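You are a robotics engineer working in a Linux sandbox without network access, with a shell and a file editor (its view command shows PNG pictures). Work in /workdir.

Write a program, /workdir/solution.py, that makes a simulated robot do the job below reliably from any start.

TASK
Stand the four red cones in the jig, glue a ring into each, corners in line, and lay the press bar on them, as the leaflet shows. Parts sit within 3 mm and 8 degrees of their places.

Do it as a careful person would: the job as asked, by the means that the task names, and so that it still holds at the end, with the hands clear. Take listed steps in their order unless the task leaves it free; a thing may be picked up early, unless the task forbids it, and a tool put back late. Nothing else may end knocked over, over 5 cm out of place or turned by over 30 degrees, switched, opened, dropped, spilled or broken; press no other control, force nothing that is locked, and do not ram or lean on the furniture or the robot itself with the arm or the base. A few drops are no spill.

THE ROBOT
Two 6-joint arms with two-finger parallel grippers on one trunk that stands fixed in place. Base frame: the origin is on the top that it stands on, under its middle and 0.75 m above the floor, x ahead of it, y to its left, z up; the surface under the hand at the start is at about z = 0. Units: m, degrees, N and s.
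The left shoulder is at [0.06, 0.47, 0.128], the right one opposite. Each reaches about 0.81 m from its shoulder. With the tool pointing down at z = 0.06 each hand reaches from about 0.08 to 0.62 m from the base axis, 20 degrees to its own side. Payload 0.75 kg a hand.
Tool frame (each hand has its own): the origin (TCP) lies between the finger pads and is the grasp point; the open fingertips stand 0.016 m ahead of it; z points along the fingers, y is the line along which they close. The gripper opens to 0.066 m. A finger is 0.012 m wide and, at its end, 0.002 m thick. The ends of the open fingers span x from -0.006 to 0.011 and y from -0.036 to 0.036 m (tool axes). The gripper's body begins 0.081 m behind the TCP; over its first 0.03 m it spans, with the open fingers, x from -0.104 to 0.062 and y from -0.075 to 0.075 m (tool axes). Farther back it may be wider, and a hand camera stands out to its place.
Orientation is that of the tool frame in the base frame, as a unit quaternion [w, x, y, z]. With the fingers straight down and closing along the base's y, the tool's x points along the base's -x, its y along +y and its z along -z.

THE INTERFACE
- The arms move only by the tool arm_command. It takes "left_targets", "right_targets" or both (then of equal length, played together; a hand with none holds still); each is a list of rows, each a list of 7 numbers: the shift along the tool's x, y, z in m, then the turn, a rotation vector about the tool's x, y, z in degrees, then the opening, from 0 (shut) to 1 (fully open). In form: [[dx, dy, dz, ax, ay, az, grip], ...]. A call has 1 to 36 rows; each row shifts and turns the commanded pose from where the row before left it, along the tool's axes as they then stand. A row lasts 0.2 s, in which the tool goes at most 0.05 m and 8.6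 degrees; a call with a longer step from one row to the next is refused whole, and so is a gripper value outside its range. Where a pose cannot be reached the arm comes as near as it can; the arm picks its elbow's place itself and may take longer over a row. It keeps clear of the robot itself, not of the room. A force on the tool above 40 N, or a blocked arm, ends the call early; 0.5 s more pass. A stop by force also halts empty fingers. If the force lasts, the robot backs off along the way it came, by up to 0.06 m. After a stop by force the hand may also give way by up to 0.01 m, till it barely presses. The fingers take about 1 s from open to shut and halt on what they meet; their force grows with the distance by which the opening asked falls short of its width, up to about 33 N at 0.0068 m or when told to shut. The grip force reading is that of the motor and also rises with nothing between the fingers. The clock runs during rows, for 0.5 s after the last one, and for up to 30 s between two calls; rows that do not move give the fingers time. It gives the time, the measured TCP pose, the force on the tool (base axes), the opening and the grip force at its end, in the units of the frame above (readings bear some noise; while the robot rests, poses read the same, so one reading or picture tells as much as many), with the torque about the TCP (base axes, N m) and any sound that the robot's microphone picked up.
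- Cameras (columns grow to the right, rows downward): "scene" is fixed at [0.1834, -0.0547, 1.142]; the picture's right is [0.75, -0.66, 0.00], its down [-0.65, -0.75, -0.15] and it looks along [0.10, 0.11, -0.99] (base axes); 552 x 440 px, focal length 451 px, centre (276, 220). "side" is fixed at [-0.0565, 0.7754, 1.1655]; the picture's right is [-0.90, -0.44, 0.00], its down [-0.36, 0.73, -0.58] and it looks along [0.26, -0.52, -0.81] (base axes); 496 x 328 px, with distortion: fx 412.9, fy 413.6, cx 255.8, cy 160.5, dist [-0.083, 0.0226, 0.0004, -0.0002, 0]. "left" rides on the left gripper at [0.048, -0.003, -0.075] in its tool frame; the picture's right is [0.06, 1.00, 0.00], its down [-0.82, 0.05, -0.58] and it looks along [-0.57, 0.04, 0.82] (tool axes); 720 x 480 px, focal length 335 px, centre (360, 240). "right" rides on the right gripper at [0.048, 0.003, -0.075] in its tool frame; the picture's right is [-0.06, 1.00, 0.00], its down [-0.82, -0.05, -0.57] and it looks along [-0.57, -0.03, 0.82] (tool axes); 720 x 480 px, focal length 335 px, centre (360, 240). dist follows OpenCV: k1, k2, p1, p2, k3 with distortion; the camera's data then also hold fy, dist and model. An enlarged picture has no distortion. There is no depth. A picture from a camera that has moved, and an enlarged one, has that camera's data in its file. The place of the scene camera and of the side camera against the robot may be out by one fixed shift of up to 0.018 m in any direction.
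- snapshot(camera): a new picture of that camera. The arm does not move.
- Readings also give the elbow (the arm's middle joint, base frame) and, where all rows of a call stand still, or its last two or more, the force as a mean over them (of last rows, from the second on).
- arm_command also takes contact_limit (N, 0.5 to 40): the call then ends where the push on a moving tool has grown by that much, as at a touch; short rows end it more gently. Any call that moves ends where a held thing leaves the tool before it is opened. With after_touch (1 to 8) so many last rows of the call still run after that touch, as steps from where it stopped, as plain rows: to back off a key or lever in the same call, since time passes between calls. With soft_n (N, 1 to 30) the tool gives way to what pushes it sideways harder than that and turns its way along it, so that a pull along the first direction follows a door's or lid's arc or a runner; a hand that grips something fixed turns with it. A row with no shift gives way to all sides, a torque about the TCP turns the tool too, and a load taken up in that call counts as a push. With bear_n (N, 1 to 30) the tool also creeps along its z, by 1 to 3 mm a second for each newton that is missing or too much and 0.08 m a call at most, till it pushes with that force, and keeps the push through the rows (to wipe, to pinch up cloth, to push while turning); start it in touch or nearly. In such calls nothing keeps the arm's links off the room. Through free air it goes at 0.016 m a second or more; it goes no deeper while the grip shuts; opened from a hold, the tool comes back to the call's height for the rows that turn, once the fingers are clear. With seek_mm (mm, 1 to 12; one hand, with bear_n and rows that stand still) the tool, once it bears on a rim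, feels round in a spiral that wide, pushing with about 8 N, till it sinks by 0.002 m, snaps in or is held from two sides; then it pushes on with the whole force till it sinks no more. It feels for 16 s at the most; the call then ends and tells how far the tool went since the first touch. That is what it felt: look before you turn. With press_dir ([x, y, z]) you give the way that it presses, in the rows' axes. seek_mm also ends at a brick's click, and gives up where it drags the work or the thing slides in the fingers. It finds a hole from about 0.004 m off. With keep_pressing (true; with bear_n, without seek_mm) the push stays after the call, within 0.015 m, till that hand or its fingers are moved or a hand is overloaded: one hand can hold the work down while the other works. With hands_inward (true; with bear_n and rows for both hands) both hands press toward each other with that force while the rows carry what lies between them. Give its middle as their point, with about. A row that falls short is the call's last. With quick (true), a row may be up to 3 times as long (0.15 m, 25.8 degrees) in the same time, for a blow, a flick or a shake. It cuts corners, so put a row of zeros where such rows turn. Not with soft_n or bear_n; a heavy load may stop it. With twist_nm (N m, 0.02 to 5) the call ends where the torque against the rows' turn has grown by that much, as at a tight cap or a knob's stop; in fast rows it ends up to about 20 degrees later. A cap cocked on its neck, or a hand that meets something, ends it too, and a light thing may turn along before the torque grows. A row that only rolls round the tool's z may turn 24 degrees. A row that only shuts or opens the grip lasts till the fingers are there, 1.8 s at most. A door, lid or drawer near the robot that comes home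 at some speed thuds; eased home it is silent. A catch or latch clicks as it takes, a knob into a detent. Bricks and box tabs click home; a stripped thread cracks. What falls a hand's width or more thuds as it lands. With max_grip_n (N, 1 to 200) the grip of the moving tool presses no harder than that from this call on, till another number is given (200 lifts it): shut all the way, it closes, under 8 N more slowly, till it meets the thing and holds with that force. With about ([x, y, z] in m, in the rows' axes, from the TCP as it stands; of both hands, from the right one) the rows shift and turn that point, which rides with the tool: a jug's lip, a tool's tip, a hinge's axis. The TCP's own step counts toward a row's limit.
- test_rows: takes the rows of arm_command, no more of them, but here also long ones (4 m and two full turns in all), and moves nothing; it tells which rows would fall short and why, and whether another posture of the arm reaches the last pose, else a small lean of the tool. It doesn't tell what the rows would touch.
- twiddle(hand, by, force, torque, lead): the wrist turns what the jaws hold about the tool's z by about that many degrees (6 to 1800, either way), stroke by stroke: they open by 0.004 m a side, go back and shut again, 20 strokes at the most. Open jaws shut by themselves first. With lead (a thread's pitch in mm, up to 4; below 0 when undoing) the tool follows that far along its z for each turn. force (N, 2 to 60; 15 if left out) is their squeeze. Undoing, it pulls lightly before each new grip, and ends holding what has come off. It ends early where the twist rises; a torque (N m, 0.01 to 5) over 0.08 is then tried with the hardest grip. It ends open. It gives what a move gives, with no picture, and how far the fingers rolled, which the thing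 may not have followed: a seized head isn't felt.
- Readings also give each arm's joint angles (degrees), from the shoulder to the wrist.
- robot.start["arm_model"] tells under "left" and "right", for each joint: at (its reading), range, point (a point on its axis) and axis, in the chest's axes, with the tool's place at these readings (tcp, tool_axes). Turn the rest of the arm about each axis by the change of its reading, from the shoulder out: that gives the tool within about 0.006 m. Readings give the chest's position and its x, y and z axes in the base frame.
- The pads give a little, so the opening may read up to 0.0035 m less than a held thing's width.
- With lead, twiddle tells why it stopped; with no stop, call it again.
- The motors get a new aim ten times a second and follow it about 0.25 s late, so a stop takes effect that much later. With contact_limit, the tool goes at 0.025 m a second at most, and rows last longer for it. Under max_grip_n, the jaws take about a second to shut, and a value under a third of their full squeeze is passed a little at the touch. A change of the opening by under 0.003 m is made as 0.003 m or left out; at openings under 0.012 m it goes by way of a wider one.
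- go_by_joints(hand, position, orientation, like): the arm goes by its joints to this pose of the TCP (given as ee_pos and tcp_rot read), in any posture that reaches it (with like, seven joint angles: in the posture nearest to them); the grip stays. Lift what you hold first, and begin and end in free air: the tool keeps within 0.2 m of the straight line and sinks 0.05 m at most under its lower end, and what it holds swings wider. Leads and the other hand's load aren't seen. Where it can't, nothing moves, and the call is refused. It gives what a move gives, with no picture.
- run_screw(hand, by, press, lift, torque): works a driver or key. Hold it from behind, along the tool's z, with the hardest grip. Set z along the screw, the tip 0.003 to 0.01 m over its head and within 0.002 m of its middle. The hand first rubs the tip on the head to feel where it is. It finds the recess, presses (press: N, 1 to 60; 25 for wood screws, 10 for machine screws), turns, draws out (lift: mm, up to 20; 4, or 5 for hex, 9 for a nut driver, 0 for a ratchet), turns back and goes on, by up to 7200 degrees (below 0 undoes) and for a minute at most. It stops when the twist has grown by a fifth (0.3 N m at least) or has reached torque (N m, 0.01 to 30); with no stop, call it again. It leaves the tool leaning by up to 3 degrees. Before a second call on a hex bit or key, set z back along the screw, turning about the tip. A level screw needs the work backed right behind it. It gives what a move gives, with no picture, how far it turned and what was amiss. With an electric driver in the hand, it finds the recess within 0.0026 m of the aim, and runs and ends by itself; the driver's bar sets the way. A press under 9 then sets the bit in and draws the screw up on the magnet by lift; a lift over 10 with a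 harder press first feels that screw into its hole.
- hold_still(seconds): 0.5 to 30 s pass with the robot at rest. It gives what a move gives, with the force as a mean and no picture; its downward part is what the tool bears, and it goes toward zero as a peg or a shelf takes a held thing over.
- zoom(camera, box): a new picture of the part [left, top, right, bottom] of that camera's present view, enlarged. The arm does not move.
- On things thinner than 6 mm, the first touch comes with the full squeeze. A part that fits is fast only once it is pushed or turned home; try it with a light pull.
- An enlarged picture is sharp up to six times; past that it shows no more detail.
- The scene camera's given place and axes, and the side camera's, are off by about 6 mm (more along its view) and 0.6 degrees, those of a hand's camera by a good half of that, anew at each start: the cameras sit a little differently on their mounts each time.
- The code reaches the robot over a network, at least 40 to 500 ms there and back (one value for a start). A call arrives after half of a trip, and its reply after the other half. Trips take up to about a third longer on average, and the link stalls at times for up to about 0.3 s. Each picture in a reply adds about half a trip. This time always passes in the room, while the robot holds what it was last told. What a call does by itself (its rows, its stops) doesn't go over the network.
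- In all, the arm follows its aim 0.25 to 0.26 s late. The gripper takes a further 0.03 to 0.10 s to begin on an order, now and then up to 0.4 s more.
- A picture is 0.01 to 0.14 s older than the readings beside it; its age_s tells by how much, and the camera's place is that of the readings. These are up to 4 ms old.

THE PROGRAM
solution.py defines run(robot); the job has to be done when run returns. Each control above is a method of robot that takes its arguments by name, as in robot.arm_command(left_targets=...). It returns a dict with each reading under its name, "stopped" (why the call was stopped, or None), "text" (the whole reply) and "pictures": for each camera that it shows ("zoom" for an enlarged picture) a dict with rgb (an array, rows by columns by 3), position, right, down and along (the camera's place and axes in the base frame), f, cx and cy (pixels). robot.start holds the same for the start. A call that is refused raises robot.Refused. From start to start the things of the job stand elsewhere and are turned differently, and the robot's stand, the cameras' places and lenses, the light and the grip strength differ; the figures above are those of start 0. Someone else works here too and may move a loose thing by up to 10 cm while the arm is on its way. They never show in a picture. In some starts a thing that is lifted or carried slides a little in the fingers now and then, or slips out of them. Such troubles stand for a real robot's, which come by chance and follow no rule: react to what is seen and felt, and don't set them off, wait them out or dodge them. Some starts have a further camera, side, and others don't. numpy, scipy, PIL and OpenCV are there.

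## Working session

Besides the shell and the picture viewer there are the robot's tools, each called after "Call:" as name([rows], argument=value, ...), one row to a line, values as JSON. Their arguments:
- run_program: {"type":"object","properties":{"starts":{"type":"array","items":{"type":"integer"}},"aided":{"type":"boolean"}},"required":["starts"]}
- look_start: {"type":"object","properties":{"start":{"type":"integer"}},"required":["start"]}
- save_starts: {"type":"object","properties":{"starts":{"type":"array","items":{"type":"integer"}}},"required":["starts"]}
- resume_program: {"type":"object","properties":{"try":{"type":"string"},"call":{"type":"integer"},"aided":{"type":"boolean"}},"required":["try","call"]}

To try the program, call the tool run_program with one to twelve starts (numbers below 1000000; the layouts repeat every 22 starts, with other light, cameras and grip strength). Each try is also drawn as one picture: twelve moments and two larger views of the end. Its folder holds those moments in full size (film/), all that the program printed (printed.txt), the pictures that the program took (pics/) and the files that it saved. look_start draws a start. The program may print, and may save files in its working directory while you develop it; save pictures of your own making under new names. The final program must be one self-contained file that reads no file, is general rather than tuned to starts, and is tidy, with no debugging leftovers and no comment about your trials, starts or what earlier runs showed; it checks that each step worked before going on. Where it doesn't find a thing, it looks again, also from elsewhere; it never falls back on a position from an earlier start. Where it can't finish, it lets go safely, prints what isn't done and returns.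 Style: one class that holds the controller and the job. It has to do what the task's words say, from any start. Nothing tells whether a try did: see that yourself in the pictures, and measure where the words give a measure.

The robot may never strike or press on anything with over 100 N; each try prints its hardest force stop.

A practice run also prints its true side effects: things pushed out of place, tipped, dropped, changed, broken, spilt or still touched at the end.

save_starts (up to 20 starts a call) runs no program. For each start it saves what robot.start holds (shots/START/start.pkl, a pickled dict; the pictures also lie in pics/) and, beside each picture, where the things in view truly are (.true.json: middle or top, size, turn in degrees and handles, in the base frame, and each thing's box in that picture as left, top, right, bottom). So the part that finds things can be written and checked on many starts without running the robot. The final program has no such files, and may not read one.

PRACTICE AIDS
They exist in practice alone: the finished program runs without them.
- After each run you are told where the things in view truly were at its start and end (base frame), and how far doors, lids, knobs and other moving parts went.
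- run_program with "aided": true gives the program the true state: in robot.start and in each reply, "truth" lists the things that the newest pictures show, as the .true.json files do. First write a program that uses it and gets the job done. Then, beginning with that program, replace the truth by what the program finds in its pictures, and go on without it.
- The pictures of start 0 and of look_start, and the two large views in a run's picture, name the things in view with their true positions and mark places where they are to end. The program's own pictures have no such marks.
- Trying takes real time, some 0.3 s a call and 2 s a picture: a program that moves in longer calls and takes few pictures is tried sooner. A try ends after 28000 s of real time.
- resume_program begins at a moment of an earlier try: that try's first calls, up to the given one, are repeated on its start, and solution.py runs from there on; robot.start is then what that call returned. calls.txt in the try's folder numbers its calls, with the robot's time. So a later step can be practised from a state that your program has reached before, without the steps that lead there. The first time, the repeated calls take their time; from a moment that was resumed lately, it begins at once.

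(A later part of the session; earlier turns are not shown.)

```bash
cd /workdir && cat src/e_arm.py
```

```text
# ---------------------------------------------------------------- the arms

SIDE = {"left": 1, "right": -1}
SHOULDER = {hand: np.array([0.0603, 0.47 * side, 0.128]) for hand, side in SIDE.items()}
AXES = np.array([Z, Y, Y, Z, Y, Z])
LINKS = np.array([[0, 0, 0], [0.06, 0, 0.3], [0, 0, 0], [0, 0, 0.3], [0, 0, 0], [0, 0, 0.1998]])
LOWEST = np.array([-170, -100, 20, -170, 10, -168])
HIGHEST = np.array([170, 67, 170, 170, 122, 168])
PLAY = np.array([0.28, 0.52, 0.32, 0.1, 0.08, 0.24])
FULL_OPENING = 0.066
CAMERA_MOUNT = {"left": pose((0.048, -0.003, -0.0743), turn((-28.09, -26.47, 83.63))),
                "right": pose((0.048, 0.003, -0.0743), turn((-26.9, -28.55, 90.22)))}

# Balls that cover the arm, as x, y, z and radius in mm.
UPPER_ARM = np.array([[0, 0, z, 42] for z in (120, 180, 240, 300)] + [[60, 0, 300, 45]]) / 1000
FOREARM = np.array([[0, 0, z, 40] for z in (50, 100, 150, 200, 250, 300)]) / 1000
RAIL = ((14, 10, -96, 16), (9, 34, -96, 16), (4, 58, -96, 16), (11, 69, -87, 7))
GRIPPER = np.array([[x * a, y * b, z, radius] for x, y, z, radius in RAIL for a in (-1, 1) for b in (-1, 1)]
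                   + [[0, 0, z, 36] for z in (-125, -160)] + [[52, 0, -90, 16]]
                   + [[x, y, -120, 25] for x in (-55, -85) for y in (-14, 14)]) / 1000
FINGER = np.array([[3.5 + side * x, y, z, radius] for side in (-1, 1) for x, y, z, radius in
                   ((3, 1.5, 14, 2), (4, 2.5, 6, 3.5), (5.5, 3.5, -4, 5), (7, 5.5, -17, 7),
                    (8.5, 8, -33, 10), (11, 10, -50, 12), (14, 11, -67, 14))]) / 1000


def other_hand(hand):
    return "left" if hand == "right" else "right"


def joint_signs(hand):
    """The left arm's readings are mirrored."""
    return np.where(AXES[:, 2] > 0, -SIDE[hand], 1)


def chain(hand, joints):
    """The frame of each joint, turned, and last the tool's; joints may be a whole path."""
    joints = np.asarray(joints, float)
    turns = np.tile(np.eye(4), joints.shape + (1, 1))
    rotations = turn((joints[..., None] * AXES).reshape(-1, 3))
    turns[..., :3, :3] = rotations.reshape(joints.shape + (3, 3))
    frames, frame = [], pose(SHOULDER[hand])
    for k, link in enumerate(LINKS):
        frames.append(frame @ turns[..., k, :, :])
        frame = frames[-1] @ pose(link)
    return frames + [frame]


def solve_arm(hand, tool):
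    """Joint angles for a tool pose, with elbow up and wrist bent forward; None out of reach."""
    wrist = tool[:3, 3] - LINKS[5, 2] * tool[:3, 2] - SHOULDER[hand]
    upper, fore, distance = norm(LINKS[1]), LINKS[3, 2], norm(wrist)
    if not 0.03 < distance < upper + fore:
        return None
    opening = np.arccos((upper ** 2 + distance ** 2 - fore ** 2) / (2 * upper * distance))
    bend = np.arccos((distance ** 2 - upper ** 2 - fore ** 2) / (2 * upper * fore))
    crook = angle_between(LINKS[1], Z)
    arm = [heading(wrist), angle_between(wrist, Z) - np.degrees(opening) - crook,
           np.degrees(bend) + crook]
    rest = (turn(arm[0] * Z) @ turn((arm[1] + arm[2]) * Y)).T @ tool[:3, :3]
    twist, pitch = heading(rest[:, 2]), angle_between(rest[:, 2], Z)
    roll = heading((turn(twist * Z) @ turn(pitch * Y)).T @ rest[:, 0])
    return np.array(arm + [twist, pitch, roll])


def steered(hand, postures, points):
    """The postures with shoulder and elbow turned so that the tool comes to the points."""
    postures = postures.copy()
    for _ in range(5):
        frames = chain(hand, postures)
        tips = frames[-1][:, :3, 3]
        levers = np.stack([np.cross(frame[:, :3, :3] @ axis, tips - frame[:, :3, 3])
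                           for frame, axis in zip(frames, AXES[:3])], 1)
        steps = inv(levers @ levers.transpose(0, 2, 1) + 0.001 * np.eye(3)) @ levers @ (points - tips)[..., None]
        postures[:, :3] += np.degrees(steps[..., 0]).clip(-25, 25)
    return postures.clip(LOWEST + 2, HIGHEST - 2)


def leeway(joints):
    """Degrees left to the nearest joint limit."""
    return np.minimum(joints - LOWEST, HIGHEST - joints).min()


def finger_balls(width):
    ball = FINGER + [0, width / 2, 0, 0]
    return np.vstack([ball, ball * [1, -1, 1, 1]])


def placed_balls(frames, balls):
    """The balls in the base frame, for each of the frames."""
    centres = np.einsum("...ij,kj->...ki", frames[..., :3, :3], balls[:, :3])
    radii = np.broadcast_to(balls[:, 3:], centres.shape[:-1] + (1,))
    return np.concatenate([centres + frames[..., None, :3, 3], radii], -1)


def gap_to_model(parts, place, balls):
    """A lower bound of each ball's distance from a model."""
    local = carry(inv(place), balls[..., :3])
    gaps = np.full(local.shape[:-1], 0.06)
    for part in parts:
        low, high = part.corners.min(0) - 0.1, part.corners.max(0) + 0.1
        near = ((local > low) & (local < high)).all(-1)
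        outside = (local[near] @ part.planes[:, :3].T + part.planes[:, 3]).max(1)
        gaps[near] = np.minimum(gaps[near], outside - balls[near][:, 3])
    return gaps


def efforts(hand, path):
    """How many rows each step of a path takes at a brisk pace."""
    tools = chain(hand, path)[-1]
    cosines = (np.einsum("nij,nij->n", tools[:-1, :3, :3], tools[1:, :3, :3]) - 1) / 2
    return np.max([norm(np.diff(tools[:, :3, 3], axis=0), axis=1) / 0.034,
                   np.degrees(np.arccos(cosines.clip(-1, 1))) / 6.2,
                   abs(np.diff(path, axis=0)).max(1) / 8], axis=0)


def paced(hand, path, speed):
    """The path cut into rows, gently sped up and slowed down; speed 1 is a brisk pace."""
    effort = np.r_[0, np.cumsum(efforts(hand, path) / speed + 1e-6)]
    for count in itertools.count(1):
        steps = np.minimum(1, np.minimum(np.arange(1, count + 1), np.arange(count, 0, -1)) / 3)
        if steps.sum() >= effort[-1]:
            marks = np.cumsum(steps) / steps.sum() * effort[-1]
            return np.stack([np.interp(marks, effort, angles) for angles in path.T], 1)
```

```bash
cd /workdir && cat src/f_core.py
```

```text
# ---------------------------------------------------------------- the controller

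JOINT_DOUBT = spread(0.5, 0.6, 0.6, 1.8, 1.6, 3.2)
SLACK = spread(0.5, 0.5, 0.5, 1.8, 1.8, 1.8)
FIT_NOISE = spread(0.2, 0.2, 0.2, 0.3, 0.3, 0.3)
ON_BENCH = spread(0.2, 0.2, 14, 14, 14, 0.3)
LEANING = spread(9, 9, 0, 0, 0, 6)
IN_HAND = spread(7, 7, 7, 5, 5, 5)
CREEP = spread(0.3, 0.3, 0.3, 0.2, 0.2, 0.2)
MARGIN = 0.022
STAND_OFF = 0.075
WITHDRAWAL = 0.055
PARKED = np.array([0.0, -22, 82, 0, 112, 0])
LOOKOUTS = [("right", (0.28, -0.3, 0.25), 35), ("left", (0.3, 0.3, 0.25), -35),
            ("right", (0.38, -0.47, 0.22), 0), ("right", (0.2, -0.12, 0.25), 70),
            ("left", (0.3, 0.14, 0.25), -55)]
SEAT_HEIGHT = {"cone": 0.1165, "ring": 0.1005, "bar": 0.1165}
RING_BITE = 0.0055
RING_ORDER = (3, 2, 1, 0)
OPEN_TIME = 52  # seconds within which a ring must follow its glue
MOST_TROUBLES = 14


def seats_of(label, socket):
    """The poses on the jig, all as good as each other, in which a part is to end."""
    y, turns = (0, (0, 180)) if label == "bar" else (SOCKET_Y[socket], range(0, 360, 60))
    return [pose((0, y, SEAT_HEIGHT[label]), turn(yaw * Z)) for yaw in turns]


def glue_spot(socket, direction):
    """The middle of a cone's seat in a flat or a corner, on the jig."""
    radius = 0.0286 if direction % 60 == 0 else 0.0318
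    return carry(seats_of("cone", socket)[0] @ spin(direction * Z), [radius, 0, -0.0044])


def levelled(place, lying):
    """The pose nearest to a place in which a thing lies just as in one of its rests."""
    spot = place @ inv(lying.place)
    return pose(spot[:3, 3] * [1, 1, 0], turn(heading(spot[:, 0]) * Z)) @ lying.place


def lowest_point(parts, place):
    return min(carry(place, part.corners)[:, 2].min() for part in parts)


def pinch(height, yaw, slant, pad, roll=0):
    """The tool's pose on a thing, with a point (x, z) of the pads at a height on its axis."""
    return pose((0, 0, height), tool_axes(yaw, slant, roll)) @ pose((-pad[0], 0, -pad[1]))


def ring_pinch(slant):
    """Across two flats, with just the fingers' ends below the rim."""
    lean = np.radians(abs(slant))
    return pinch(0.016, 30, slant, (0.0045, 0.016 - (RING_BITE - 0.0045 * np.sin(lean)) / np.cos(lean)))


# How each kind is handled: the grasps and the turns about its axis that give others, both with a
# cost; the grip's opening, width and force; the pace at which it is carried; the heights above
# its seat at which it arrives and is let go.
HEXAGONAL = [(0, yaw) for yaw in range(0, 360, 60)]
GRIPS = {
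    "cone": Record(grasps=[(abs(slant - 65) / 2 + roll / 6, pinch(-0.0325, 0, slant, (pad, 0.004), roll))
                           for slant in (58, 71, 85, 100) for roll, pad in ((0, -0.0045), (180, 0.0135))],
                   turns=HEXAGONAL, opening=FULL_OPENING, widths=(0.045, 0.063), force=15, pace=0.8,
                   hover=0.075, release=0.005),
    "bottle": Record(grasps=[(4 * abs(68 - slant) + cost, pinch(0.043, 0, slant, (0.004, pad)))
                             for slant in (52, 60, 68, 74) for cost, pad in ((0, 0.004), (400, 0.0095))],
                     turns=[(60 * abs(np.sin(2 * yaw)) + 50 * abs(np.sin(yaw)), np.degrees(yaw))
                            for yaw in np.radians(range(0, 360, 15))],
                     opening=FULL_OPENING, widths=(0.015, 0.04), force=19, pace=1.25),
    "ring": Record(grasps=[(abs(slant - 8) / 2, ring_pinch(slant)) for slant in (-28, -15, 0, 15, 30, 42)],
                   turns=HEXAGONAL, opening=FULL_OPENING, widths=(0.052, 0.061), force=12, pace=1.1,
                   hover=0.045, release=RING_BITE + 0.0025),
    "bar": Record(grasps=[(abs(slant - 15), pinch(0.037, 90, slant, (0.0045, 0.009)))
                          for slant in (0, 8, 16, 28)],
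                  turns=[(0, 0), (0, 180)], opening=0.036, widths=(0.014, 0.023), force=200, pace=0.7,
                  hover=0.06, release=0.001),
}


class Assembly:
    """The robot's belief about the bench, its moves and the job.

    The belief is a Kalman filter over a tree of frames: hands, cameras and things, each placed
    in its parent. A step that goes wrong raises RuntimeError and is tried again after a new look.
    """

    def __init__(self, robot):
        self.robot = robot
        self.nodes, self.arms, self.slots = {}, {}, {}
        self.seated, self.homes, self.strayed = {}, {}, set()
        self.fresh_until, self.last_let_go, self.unglued = [0.0] * 4, 0.0, []
        self.calibrated = False
        self.doubt = np.zeros((0, 0))
        self.random = np.random.default_rng(0)
        pictures = robot.start["pictures"]
        self.white = {camera: white_of(pictures[camera]) for camera in ("scene", *SIDE)}
        self.lenses = {camera: lens_of(pictures[camera]) for camera in self.white}
        self.set_node("scene camera", None, camera_pose(pictures["scene"]),
                      spread(0.7, 0.7, 0.6, 11, 11, 12))
        for hand in SIDE:
            self.arms[hand] = Record(offsets=np.zeros(6), grip=1.0, opening=FULL_OPENING, load=None,
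                                     sag=np.zeros(6), way_out=[], shunned=[], adrift=False)
            self.set_doubt(hand + " joints", JOINT_DOUBT)
            self.set_node(hand, None, np.eye(4), SLACK)
            self.set_node(hand + " camera", hand, CAMERA_MOUNT[hand],
                          spread(0.3, 0.3, 0.3, 2.7, 2.7, 2.7))
        self.take_readings(robot.start)
        for hand in SIDE:
            self.restart_command(hand)

    # ------------------------------------------------------------ belief

    def set_doubt(self, name, doubt):
        if name not in self.slots:
            self.slots[name] = slice(len(self.doubt), len(self.doubt) + 6)
            self.doubt = np.pad(self.doubt, (0, 6))
        slot = self.slots[name]
        self.doubt[slot], self.doubt[:, slot] = 0, 0
        self.doubt[slot, slot] = doubt

    def add_doubt(self, name, doubt):
        self.doubt[self.slots[name], self.slots[name]] += doubt

    def set_node(self, name, parent, local, doubt, wander=IN_HAND):
        """wander is how far the thing may have strayed when it isn't seen where it should be."""
        self.nodes[name] = Record(parent=parent, local=local, wander=wander)
        self.set_doubt(name, doubt)

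    def forget(self, name):
        """A thing isn't where it was believed to be; it may now lie anyhow."""
        del self.nodes[name]
        self.strayed.add(label_of(name))

    def things(self, sort=None):
        return [name for name in self.nodes if label_of(name) in ([sort] if sort else KINDS)]

    def loose(self, sort=None):
        return [name for name in self.things(sort) if self.nodes[name].parent is None and name != "jig"]

    def joints(self, hand):
        return self.arms[hand].reading + self.arms[hand].offsets

    def place(self, name):
        """A frame's pose in the base frame."""
        if name is None:
            return np.eye(4)
        node = self.nodes[name]
        above = chain(name, self.joints(name))[-1] if name in SIDE else self.place(node.parent)
        return above @ node.local

    def seen_from(self, origin, name):
        return inv(self.place(origin)) @ self.place(name)

    def slopes(self, name, origin=None):
        """Derivative, by the filter's state, of a frame's twist against another frame."""
        slopes = np.zeros((6, len(self.doubt)))
        if name in SIDE:
            back = inv(self.place(name))
            slopes[:, self.slots[name + " joints"]] = np.transpose(
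                [adjoint(back @ frame)[:, :3] @ axis
                 for frame, axis in zip(chain(name, self.joints(name)), AXES)])
        elif self.nodes[name].parent:
            slopes = adjoint(inv(self.nodes[name].local)) @ self.slopes(self.nodes[name].parent)
        slopes[:, self.slots[name]] += np.eye(6)
        if origin:
            slopes -= adjoint(self.seen_from(name, origin)) @ self.slopes(origin)
        return slopes

    def doubt_between(self, origin, name):
        slopes = self.slopes(name, origin)
        return slopes @ self.doubt @ slopes.T + FIT_NOISE

    def hand_over(self, name, parent, doubt, wander=IN_HAND):
        """From now on the thing rides with another frame."""
        change = np.eye(len(self.doubt))
        change[self.slots[name]] = self.slopes(name, parent)
        self.doubt = change @ self.doubt @ change.T
        self.nodes[name] = Record(parent=parent, local=self.seen_from(parent, name), wander=wander)
        self.add_doubt(name, doubt)

    def weigh(self, camera, name, fit):
        """The change of state that a fit calls for, the doubt it removes and how odd it is."""
        noise = FIT_NOISE * (max(0, 0.8 - fit.share) / 0.06) ** 2
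        if name not in SIDE:
            depth = np.r_[0, 0, 0, 1000 * kind_of(name).rough * inv(fit.relative)[:3, 3]]
            noise += np.outer(depth, depth)
            if camera == "scene camera":
                noise += np.outer(kind_of(name).vague, kind_of(name).vague)
        slopes, prior = self.slopes(name, camera), inv(self.doubt_between(camera, name) + noise)
        miss = to_twist(inv(self.seen_from(camera, name)) @ fit.relative)
        left = inv(fit.information + prior)
        twist = left @ (fit.information @ miss + fit.pull)
        gain = self.doubt @ slopes.T @ prior
        return gain @ twist, gain @ (inv(prior) - left) @ gain.T, twist @ prior @ twist

    def absorb(self, camera, name, fit, wanted=True):
        """Takes a fit into the belief, unless it is too odd to be true; tells which.

        The odd fit of a wanted thing means that it has strayed or, on the jig, that the hand has.
        """
        change, removed, oddness = self.weigh(camera, name, fit)
        if oddness > 22:
            hand = self.nodes[camera].parent
            if name == "jig" or name in self.seated.values():
                if hand and oddness < 150:
                    self.add_doubt(hand, 4 * SLACK)
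            elif wanted:
                self.add_doubt(name, 4 * self.nodes[name].wander)
            change, removed, oddness = self.weigh(camera, name, fit)
            if oddness > 45:
                return False
        self.doubt -= (removed + removed.T) / 2
        for other, node in self.nodes.items():
            node.local = node.local @ from_twist(change[self.slots[other]])
        for hand, arm in self.arms.items():
            arm.offsets = arm.offsets + change[self.slots[hand + " joints"]]
        return True

    def fade_slack(self, hand, degrees):
        """What the joint offsets don't explain holds only near the posture where it was seen."""
        kept, slot = np.exp(-degrees / 150), self.slots[hand]
        self.nodes[hand].local = from_twist(kept * to_twist(self.nodes[hand].local))
        self.doubt[slot] *= kept
        self.doubt[:, slot] *= kept
        self.add_doubt(hand, (1 - kept ** 2) * SLACK)

    # ------------------------------------------------------------ looking

    def view_of(self, camera, picture):
        view = make_view(picture, self.white[camera], self.place(camera + " camera"))
        view.source, view.camera = camera, camera + " camera"
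        balls = np.vstack([self.arm_balls(hand) for hand in SIDE if hand != camera])
        view.balls = np.c_[carry(inv(view.frame), balls[:, :3]), balls[:, 3] + 0.004]
        return view

    def snapshot(self, camera):
        return self.view_of(camera, self.robot.snapshot(camera=camera)["pictures"][camera])

    def zoom(self, camera, points):
        """An enlarged picture that shows the points."""
        lens = Record(frame=self.place(camera + " camera"), **self.lenses[camera])
        pixels, size = pixel_of(lens, points), lens.size
        half = np.clip((np.ptp(pixels, axis=0) / size).max() * 1.25, 1 / 4, 1) * size / 2
        middle = np.clip((pixels.min(0) + pixels.max(0)) / 2, half, size - half)
        box = [int(round(edge)) for edge in (*(middle - half), *(middle + half))]
        return self.view_of(camera, self.robot.zoom(camera=camera, box=box)["pictures"]["zoom"])

    def blockers(self, view, name):
        """What may hide a thing in a view, with its pose relative to the camera.

        A cone's model is solid, so it mustn't hide the ring that lies in it.
        """
        nested = name in self.things("ring") and self.nodes[name].parent
        models = [(kind_of(other).parts, self.seen_from(view.camera, other)) for other in self.things()
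                  if other != name and not (nested and label_of(other) == "cone")]
        if view.source in SIDE:
            models.append((finger_shadow(self.arms[view.source].width),
                           self.seen_from(view.camera, view.source)))
        return models

    def observe(self, view, name, wanted=False):
        """Corrects the belief by a thing's edges. None if they are out of sight, False if amiss.

        A wanted thing is also searched for farther from where it should be.
        """
        sort, blockers = kind_of(name), self.blockers(view, name)
        guess, doubt = self.seen_from(view.camera, name), self.doubt_between(view.camera, name)
        if (visible_edges(view, sort.parts, guess, blockers).colours != "any").sum() < sort.least:
            return None
        fit = fit_model(view, sort.parts, guess, 2 * doubt, blockers, sort.usual + 0.13, 6)
        if fit.share < sort.usual + 0.05 and (wanted or name == "jig"):
            doubt = 6 * doubt + (name != "jig") * self.nodes[name].wander
            wider = fit_model(view, sort.parts, guess, doubt, blockers, sort.usual + 0.05, 10)
            if wider.share > fit.share + 0.08 and wider.count > fit.count:
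                fit = wider
        if fit.share < (0.72 if wanted else 0.85) * sort.usual or fit.count < 0.7 * sort.least:
            return False
        return self.absorb(view.camera, name, fit, wanted)

    def sees(self, hand, name, *others):
        """Whether a new picture of the hand's camera shows the thing; the others are used if it shows them."""
        view = self.snapshot(hand)
        for other in others:
            self.observe(view, other)
        return bool(self.observe(view, name, True))

    def look_closely(self, camera, point, span, *names):
        """Uses what an enlarged picture round a point shows of the things; gives that picture."""
        view = self.zoom(camera, point + block(*[(-span, span)] * 2, [0]))
        for name in names:
            self.observe(view, name)
        return view

    def play_of(self, label, lying):
        """How far, as a twist of its own, a thing of a kind may be from where it seems to rest."""
        into = adjoint(inv(lying.place))
        return into @ (ON_BENCH + (label in self.strayed) * LEANING) @ into.T

    def match_spot(self, camera, label, lying, spot):
        """The best fit, in an enlarged picture, of a thing that rests with its patch at a spot."""
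        sort, into = KINDS[label], adjoint(inv(lying.place))
        span = 1.2 * norm(carry(lying.place, sort.balls[:, :3]), axis=1).max()
< truncated lines 304-309 >
...lockers, tries=0))
            if len(fits) >= 4 and max(fit.share for fit in fits) > sort.usual and label not in self.strayed:
                break
        best = max(fits, key=lambda fit: fit.merit * (fit.count >= 20))
        best.lying = lying
        return best

    def set_on_bench(self, name, place, lying, looseness):
        """Believes a thing to rest at about a place, as flat as it can lie."""
        into = adjoint(inv(lying.place))
        doubt = spread(0.2, 0.2, looseness, looseness, looseness, 0.3)
        self.set_node(name, None, levelled(place, lying), into @ doubt @ into.T,
                      self.play_of(label_of(name), lying))

    def is_free(self, view, spot):
        """Whether no known thing, and no part of the robot, lies on the line of sight to a spot."""
        models = [(kind_of(name).parts, self.place(name)) for name in self.things()] + self.stands()
        return not (behind_balls(view, carry(inv(view.frame), [spot]))[0] or any(
            hidden(part, carry(inv(place), [spot]), carry(inv(place), view.frame[:3, 3]))[0]
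            for parts, place in models for part in parts))

    def missing(self, *labels):
        return [name for label in labels for name in names_of(label) if name not in self.nodes]

    def discover(self, view, label):
        """Adds the things of a kind that the view shows and that are still missing."""
        sort, wanted, fits = KINDS[label], len(self.missing(label)), []
        for lying in sort.rests[:None if label in self.strayed else 1] if wanted else ():
            spots = colour_spots(view, sort.colour, lying.height, sort.radius)
            tried = []
            for spot in itertools.islice(filter(partial(self.is_free, view), spots), wanted + 5):
                if sum(fit.share > sort.usual for fit in tried) < wanted:
                    tried.append(self.match_spot(view.source, label, lying, spot))
            fits += tried
        for fit in sorted(fits, key=lambda fit: -fit.merit):
            if self.missing(label) and fit.share > 0.8 * sort.usual and fit.count >= 20:
                name, place = self.missing(label)[0], self.place(view.camera) @ fit.relative
                if self.is_free(view, carry(place @ inv(fit.lying.place), fit.lying.height * Z)):
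                    self.set_on_bench(name, place, fit.lying, 100)
                    self.absorb(view.camera, name, fit)

    def calibrate_camera(self, hand):
        """Finds how the hand's camera sits, from the fingertips that it sees."""
        view = self.snapshot(hand)
        fit = fit_model(view, fingertips(self.arms[hand].width), self.seen_from(view.camera, hand),
                        self.doubt_between(view.camera, hand), good=0.9)
        if fit.share > 0.6:
            self.absorb(view.camera, hand, fit)
        return view

    # ------------------------------------------------------------ keeping clear

    def arm_balls(self, hand, joints=None, opening=0.0):
        frames = chain(hand, self.joints(hand) if joints is None else joints)
        fingers = finger_balls(max(self.arms[hand].width, opening))
        return np.concatenate([placed_balls(frames[1], UPPER_ARM), placed_balls(frames[3], FOREARM),
                               placed_balls(frames[6], GRIPPER), placed_balls(frames[6], fingers)], -2)

    def stands(self):
        return [(STAND, np.eye(4))] + [(BASE, pose(SHOULDER[hand] * [1, 1, 0])) for hand in SIDE]

    def gaps(self, hand, path, touched=(), load=None):
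        """For each posture and obstacle, the least distance from the arm and its load to it.

        Fingers and load may come near the touched things. load is a thing and its pose in the
        hand; without one, the fingers are taken to be open.
        """
        arm, path = self.arms[hand], np.atleast_2d(path)
        balls, as_read = (self.arm_balls(hand, path - k * arm.offsets, 0 if load else arm.opening)
                          for k in (0, 1))
        upper, body = len(UPPER_ARM), len(UPPER_ARM) + len(FOREARM) + len(GRIPPER)
        if load:
            carried = placed_balls(chain(hand, path)[-1] @ load[1], kind_of(load[0]).balls)
            balls = np.concatenate([balls, carried], 1)
        checks = [(parts, place, balls[:, upper:]) for parts, place in self.stands()]
        checks += [(FLOOR, np.eye(4), balls[:, :body if "bench" in touched else None]),
                   (NO_ENTRY, pose(SHOULDER[hand] * [1, 1, 0]), as_read[:, upper + len(FOREARM):])]
        if "jig" in self.nodes:
            bench = pose(self.place("jig")[:3, 3])
            checks += [(WALLS, bench, balls), (LEAFLET, bench, balls[:, :body])]
        for name in self.things():
            if name != arm.load and not (load and name == load[0]):
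                checks.append((kind_of(name).parts, self.place(name),
                               balls[:, :body if name in touched else None]))
        other = self.arm_balls(other_hand(hand))
        apart = norm(balls[:, :body, None, :3] - other[:, :3], axis=-1)
        apart = (apart - balls[:, :body, None, 3] - other[:, 3]).min((1, 2)) - 0.02
        return np.stack([gap_to_model(*check).min(1) for check in checks] + [apart], 1)

    def posture(self, hand, tool):
        """The joint angles that bring the tool to a pose; None if the arm can't take them."""
        joints = solve_arm(hand, tool @ inv(self.nodes[hand].local))
        return None if joints is None or leeway(joints) < 0 else joints

    def strain(self, hand, tools, touched=(), load=None):
        """A cost of passing through these tool poses, once the other arm is out of the way.

        It is high near joint limits and obstacles, and where the arm has been stopped before.
        """
        path = [self.posture(hand, tool) for tool in tools]
        if any(joints is None for joints in path) or abs(np.diff(path, axis=0)).max(initial=0) > 45:
            return np.inf
        gaps, room = self.gaps(hand, path, touched, load).min(0)[:-1], leeway(np.array(path))
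        if gaps.min() < 0 or room < 3:
            return np.inf
        failures = sum(abs(path - joints).max(1).min() < 12 for joints in self.arms[hand].shunned)
        return 150 * ((ramp(-gaps, -0.025, 0) ** 2).sum() + ramp(-room, -20, 0) ** 2 + failures)

    def load_of(self, hand):
        name = self.arms[hand].load
        return name and (name, self.nodes[name].local)

    def route(self, hand, start, goal):
        """A path of joint angles from the start to the goal that keeps clear of everything.

        The straight way and arches over it are tried first; the best is then bent at random.
        A load is kept low and near the straight way, so that it wouldn't fall far.
        """
        load = self.load_of(hand)
        ends = self.gaps(hand, [start, goal], load=load)
        first, last = chain(hand, [start, goal])[-1][:, :3, 3]
        chord = np.linspace(first, last, 20)

        def rated(stops):
            path = np.vstack([np.linspace(a, b, 2 + int(abs(b - a).max() / 2))
                              for a, b in zip((start, *stops), (*stops, goal))])
            gone = np.r_[0, np.cumsum(abs(np.diff(path, axis=0)).max(1))][:, None]
            wanted = np.minimum(ends[0] + (gone - 3) / 1200, ends[1] + (gone[-1] - gone - 3) / 1200)
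            gaps = self.gaps(hand, path, load=load)
            lack = (wanted.clip(max=MARGIN) - gaps).clip(min=0) * 1000
            touches = (gaps < np.minimum(0.004, ends.min(0) - 0.002)).any()
            stray = norm(chain(hand, path)[-1][:, None, :3, 3] - chord, axis=2).min(1).max() * 1000
            return Record(stops=stops, path=path, touches=touches, clear=lack.max() < 3 and not touches,
                          cost=(lack ** 2 * (1 + 9 * ramp(-gaps, -0.012, 0))).sum() + 500 * touches
                          + 4 * efforts(hand, path).sum() + bool(load) * stray / 2)

        def arch(lifts, share):
            shares = np.array([[share], [0.36], [0.64], [1 - share]])
            points = first + shares * (last - first) + np.repeat(lifts, 2)[:, None] * Z
            if share < 0.1:
                points[[0, 3], :2] = first[:2], last[:2]
            return steered(hand, start + shares * (goal - start), points)

        ways = [rated(np.linspace(start, goal, 6)[1:-1])]
        for lifts in sorted(itertools.product((0, 0.04, 0.09, 0.15), repeat=2), key=sum):
            if not any(way.clear for way in ways[bool(load):]):
                ways += [rated(arch(lifts, share)) for share in (0.15, 0.05)]
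        best = min(ways, key=lambda way: way.cost)
        for trial in range(900):
            if best.clear or trial >= 100 and not best.touches:
                return best.path
            moved = self.random.random((4, 1)) < 0.4
            bend = moved * self.random.standard_normal(6) * self.random.choice((2, 5, 12))
            option = rated(np.clip(best.stops + bend, LOWEST, HIGHEST))
            best = min(best, option, key=lambda way: way.cost)
        raise RuntimeError(f"the {hand} arm finds no free way")

    # ------------------------------------------------------------ moving

    def take_readings(self, reply):
        self.clock = reply["time_s"]
        for hand, arm in self.arms.items():
            w, x, y, z = reply[hand + "_tcp_rot"]
            arm.tool = pose(reply[hand + "_ee_pos"], Rotation.from_quat([x, y, z, w]).as_matrix())
            arm.width = reply[hand + "_gripper_width"]
            arm.reading = np.delete(reply[hand + "_joint angles"], 2) * joint_signs(hand)
            finer = solve_arm(hand, arm.tool)
            if finer is not None and abs(finer - arm.reading).max() < 0.6:
                arm.reading = finer

    def restart_command(self, hand):
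        """At the start and after a stop, the commanded pose is the measured one."""
        arm = self.arms[hand]
        arm.command, arm.commanded_tool, arm.lean = arm.reading, arm.tool, np.zeros(6)

    def send(self, hand, rows, **options):
        arm = self.arms[hand]
        before = arm.reading
        reply = self.robot.arm_command(**{hand + "_targets": rows}, **options)
        self.take_readings(reply)
        self.fade_slack(hand, abs(arm.reading - before).sum())
        stopped = reply["stopped"] or ""
        short = "out of reach" in reply["text"] and np.any(np.array(rows)[:, :6])
        if stopped or short:
            self.restart_command(hand)
            arm.adrift = not stopped
        if arm.load and ("left the tool" in stopped or arm.width < GRIPS[label_of(arm.load)].widths[0] / 2):
            name, arm.load, self.last_let_go = arm.load, None, self.clock
            self.forget(name)
            raise RuntimeError(f"the {name} slipped out of the fingers")
        if stopped or short:
            arm.shunned.append(self.joints(hand))
            raise RuntimeError(f"the {hand} arm was stopped: {stopped or 'out of reach'}")
        if arm.load:
            self.add_doubt(arm.load, CREEP)

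    def realign(self, hand):
        """After a move that fell short the commanded pose is unknown, till it is given outright."""
        arm = self.arms[hand]
        x, y, z, w = Rotation.from_matrix(arm.commanded_tool[:3, :3]).as_quat().tolist()
        self.take_readings(self.robot.go_by_joints(
            hand=hand, position=arm.commanded_tool[:3, 3].tolist(), orientation=[w, x, y, z],
            like=np.insert(arm.command * joint_signs(hand), 2, 0).tolist()))
        arm.adrift = False

    def play(self, hand, path, speed, pressing=False):
        """Runs the arm along a path of joint angles.

        Each joint's command leads by the play that friction leaves it, on the side to which it
        last moved, and by its sag, which shows only while the arm isn't pressing on something.
        """
        arm = self.arms[hand]
        aim = self.joints(hand)
        if not pressing:
            arm.sag = arm.command - aim - PLAY * arm.lean
        rows, arm.way_out = [], []
        for joints in paced(hand, path, speed):
            moves = abs(joints - aim) > 0.07
            arm.lean = np.where(moves, np.sign(joints - aim), arm.lean)
            aim = np.where(moves, joints, aim)
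            arm.command = aim + arm.sag + PLAY * arm.lean
            goal = chain(hand, arm.command)[-1]
            whole = inv(arm.commanded_tool) @ goal
            pieces = 1 + int(max(norm(whole[:3, 3]) / 0.049, norm(rotvec(whole)) / 8.5))
            for tool in between(arm.commanded_tool, goal, pieces):
                step = inv(arm.commanded_tool) @ tool
                rows.append([*map(float, step[:3, 3]), *map(float, rotvec(step)), arm.grip])
                arm.commanded_tool = tool
        for first in range(0, len(rows), 36):
            self.send(hand, rows[first:first + 36])

    def line(self, hand, *tools):
        """A path of joint angles through tool poses, in straight lines."""
        path, last = [self.joints(hand)], self.place(hand)
        for tool in tools:
            count = 1 + int(max(norm(tool[:3, 3] - last[:3, 3]) / 0.01, norm(rotvec(inv(last) @ tool)) / 3))
            path += [solve_arm(hand, step @ inv(self.nodes[hand].local))
                     for step in between(last, tool, count)]
            last = tool
        if any(joints is None or leeway(joints) < -3 for joints in path[1:]):
            raise RuntimeError(f"the {hand} arm can't reach there")

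    def glide(self, hand, *tools, speed=0.5, pressing=False):
        self.play(hand, self.line(hand, *tools), speed, pressing)

    def swing(self, hand, goal):
        """Goes to a posture by a free way, after gently leaving what the hand was at."""
        arm = self.arms[hand]
        out = self.line(hand, *arm.way_out)
        way = self.route(hand, out[-1], goal)
        pace = GRIPS[label_of(arm.load)].pace if arm.load else 1.25
        speeds = np.repeat([0.7, pace], [len(out), len(way) - 1])
        self.play(hand, np.vstack([out, way]), speeds, pressing=len(out) > 1)

    def travel(self, hand, tool):
        goal = self.posture(hand, tool)
        if goal is None:
            raise RuntimeError(f"the {hand} arm can't reach there")
        self.swing(hand, goal)

    def miss(self, hand, tool):
        """How far the hand is from a tool pose, in mm."""
        twist = to_twist(inv(tool) @ self.place(hand))
        return norm(twist[3:]) + 0.7 * norm(twist[:3])

    def settle(self, hand, tool, within, speed=0.5, tries=5):
        """Glides to a tool pose and corrects till it is within so many mm."""
        for _ in range(tries):
            self.glide(hand, tool, speed=speed)
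            if self.miss(hand, tool) < within:
                break

    def set_grip(self, hand, opening, **options):
        arm = self.arms[hand]
        if arm.grip != opening / FULL_OPENING:
            arm.grip, arm.opening = opening / FULL_OPENING, opening or arm.opening
            self.send(hand, [[0, 0, 0, 0, 0, 0, arm.grip]] * 2, **options)
```

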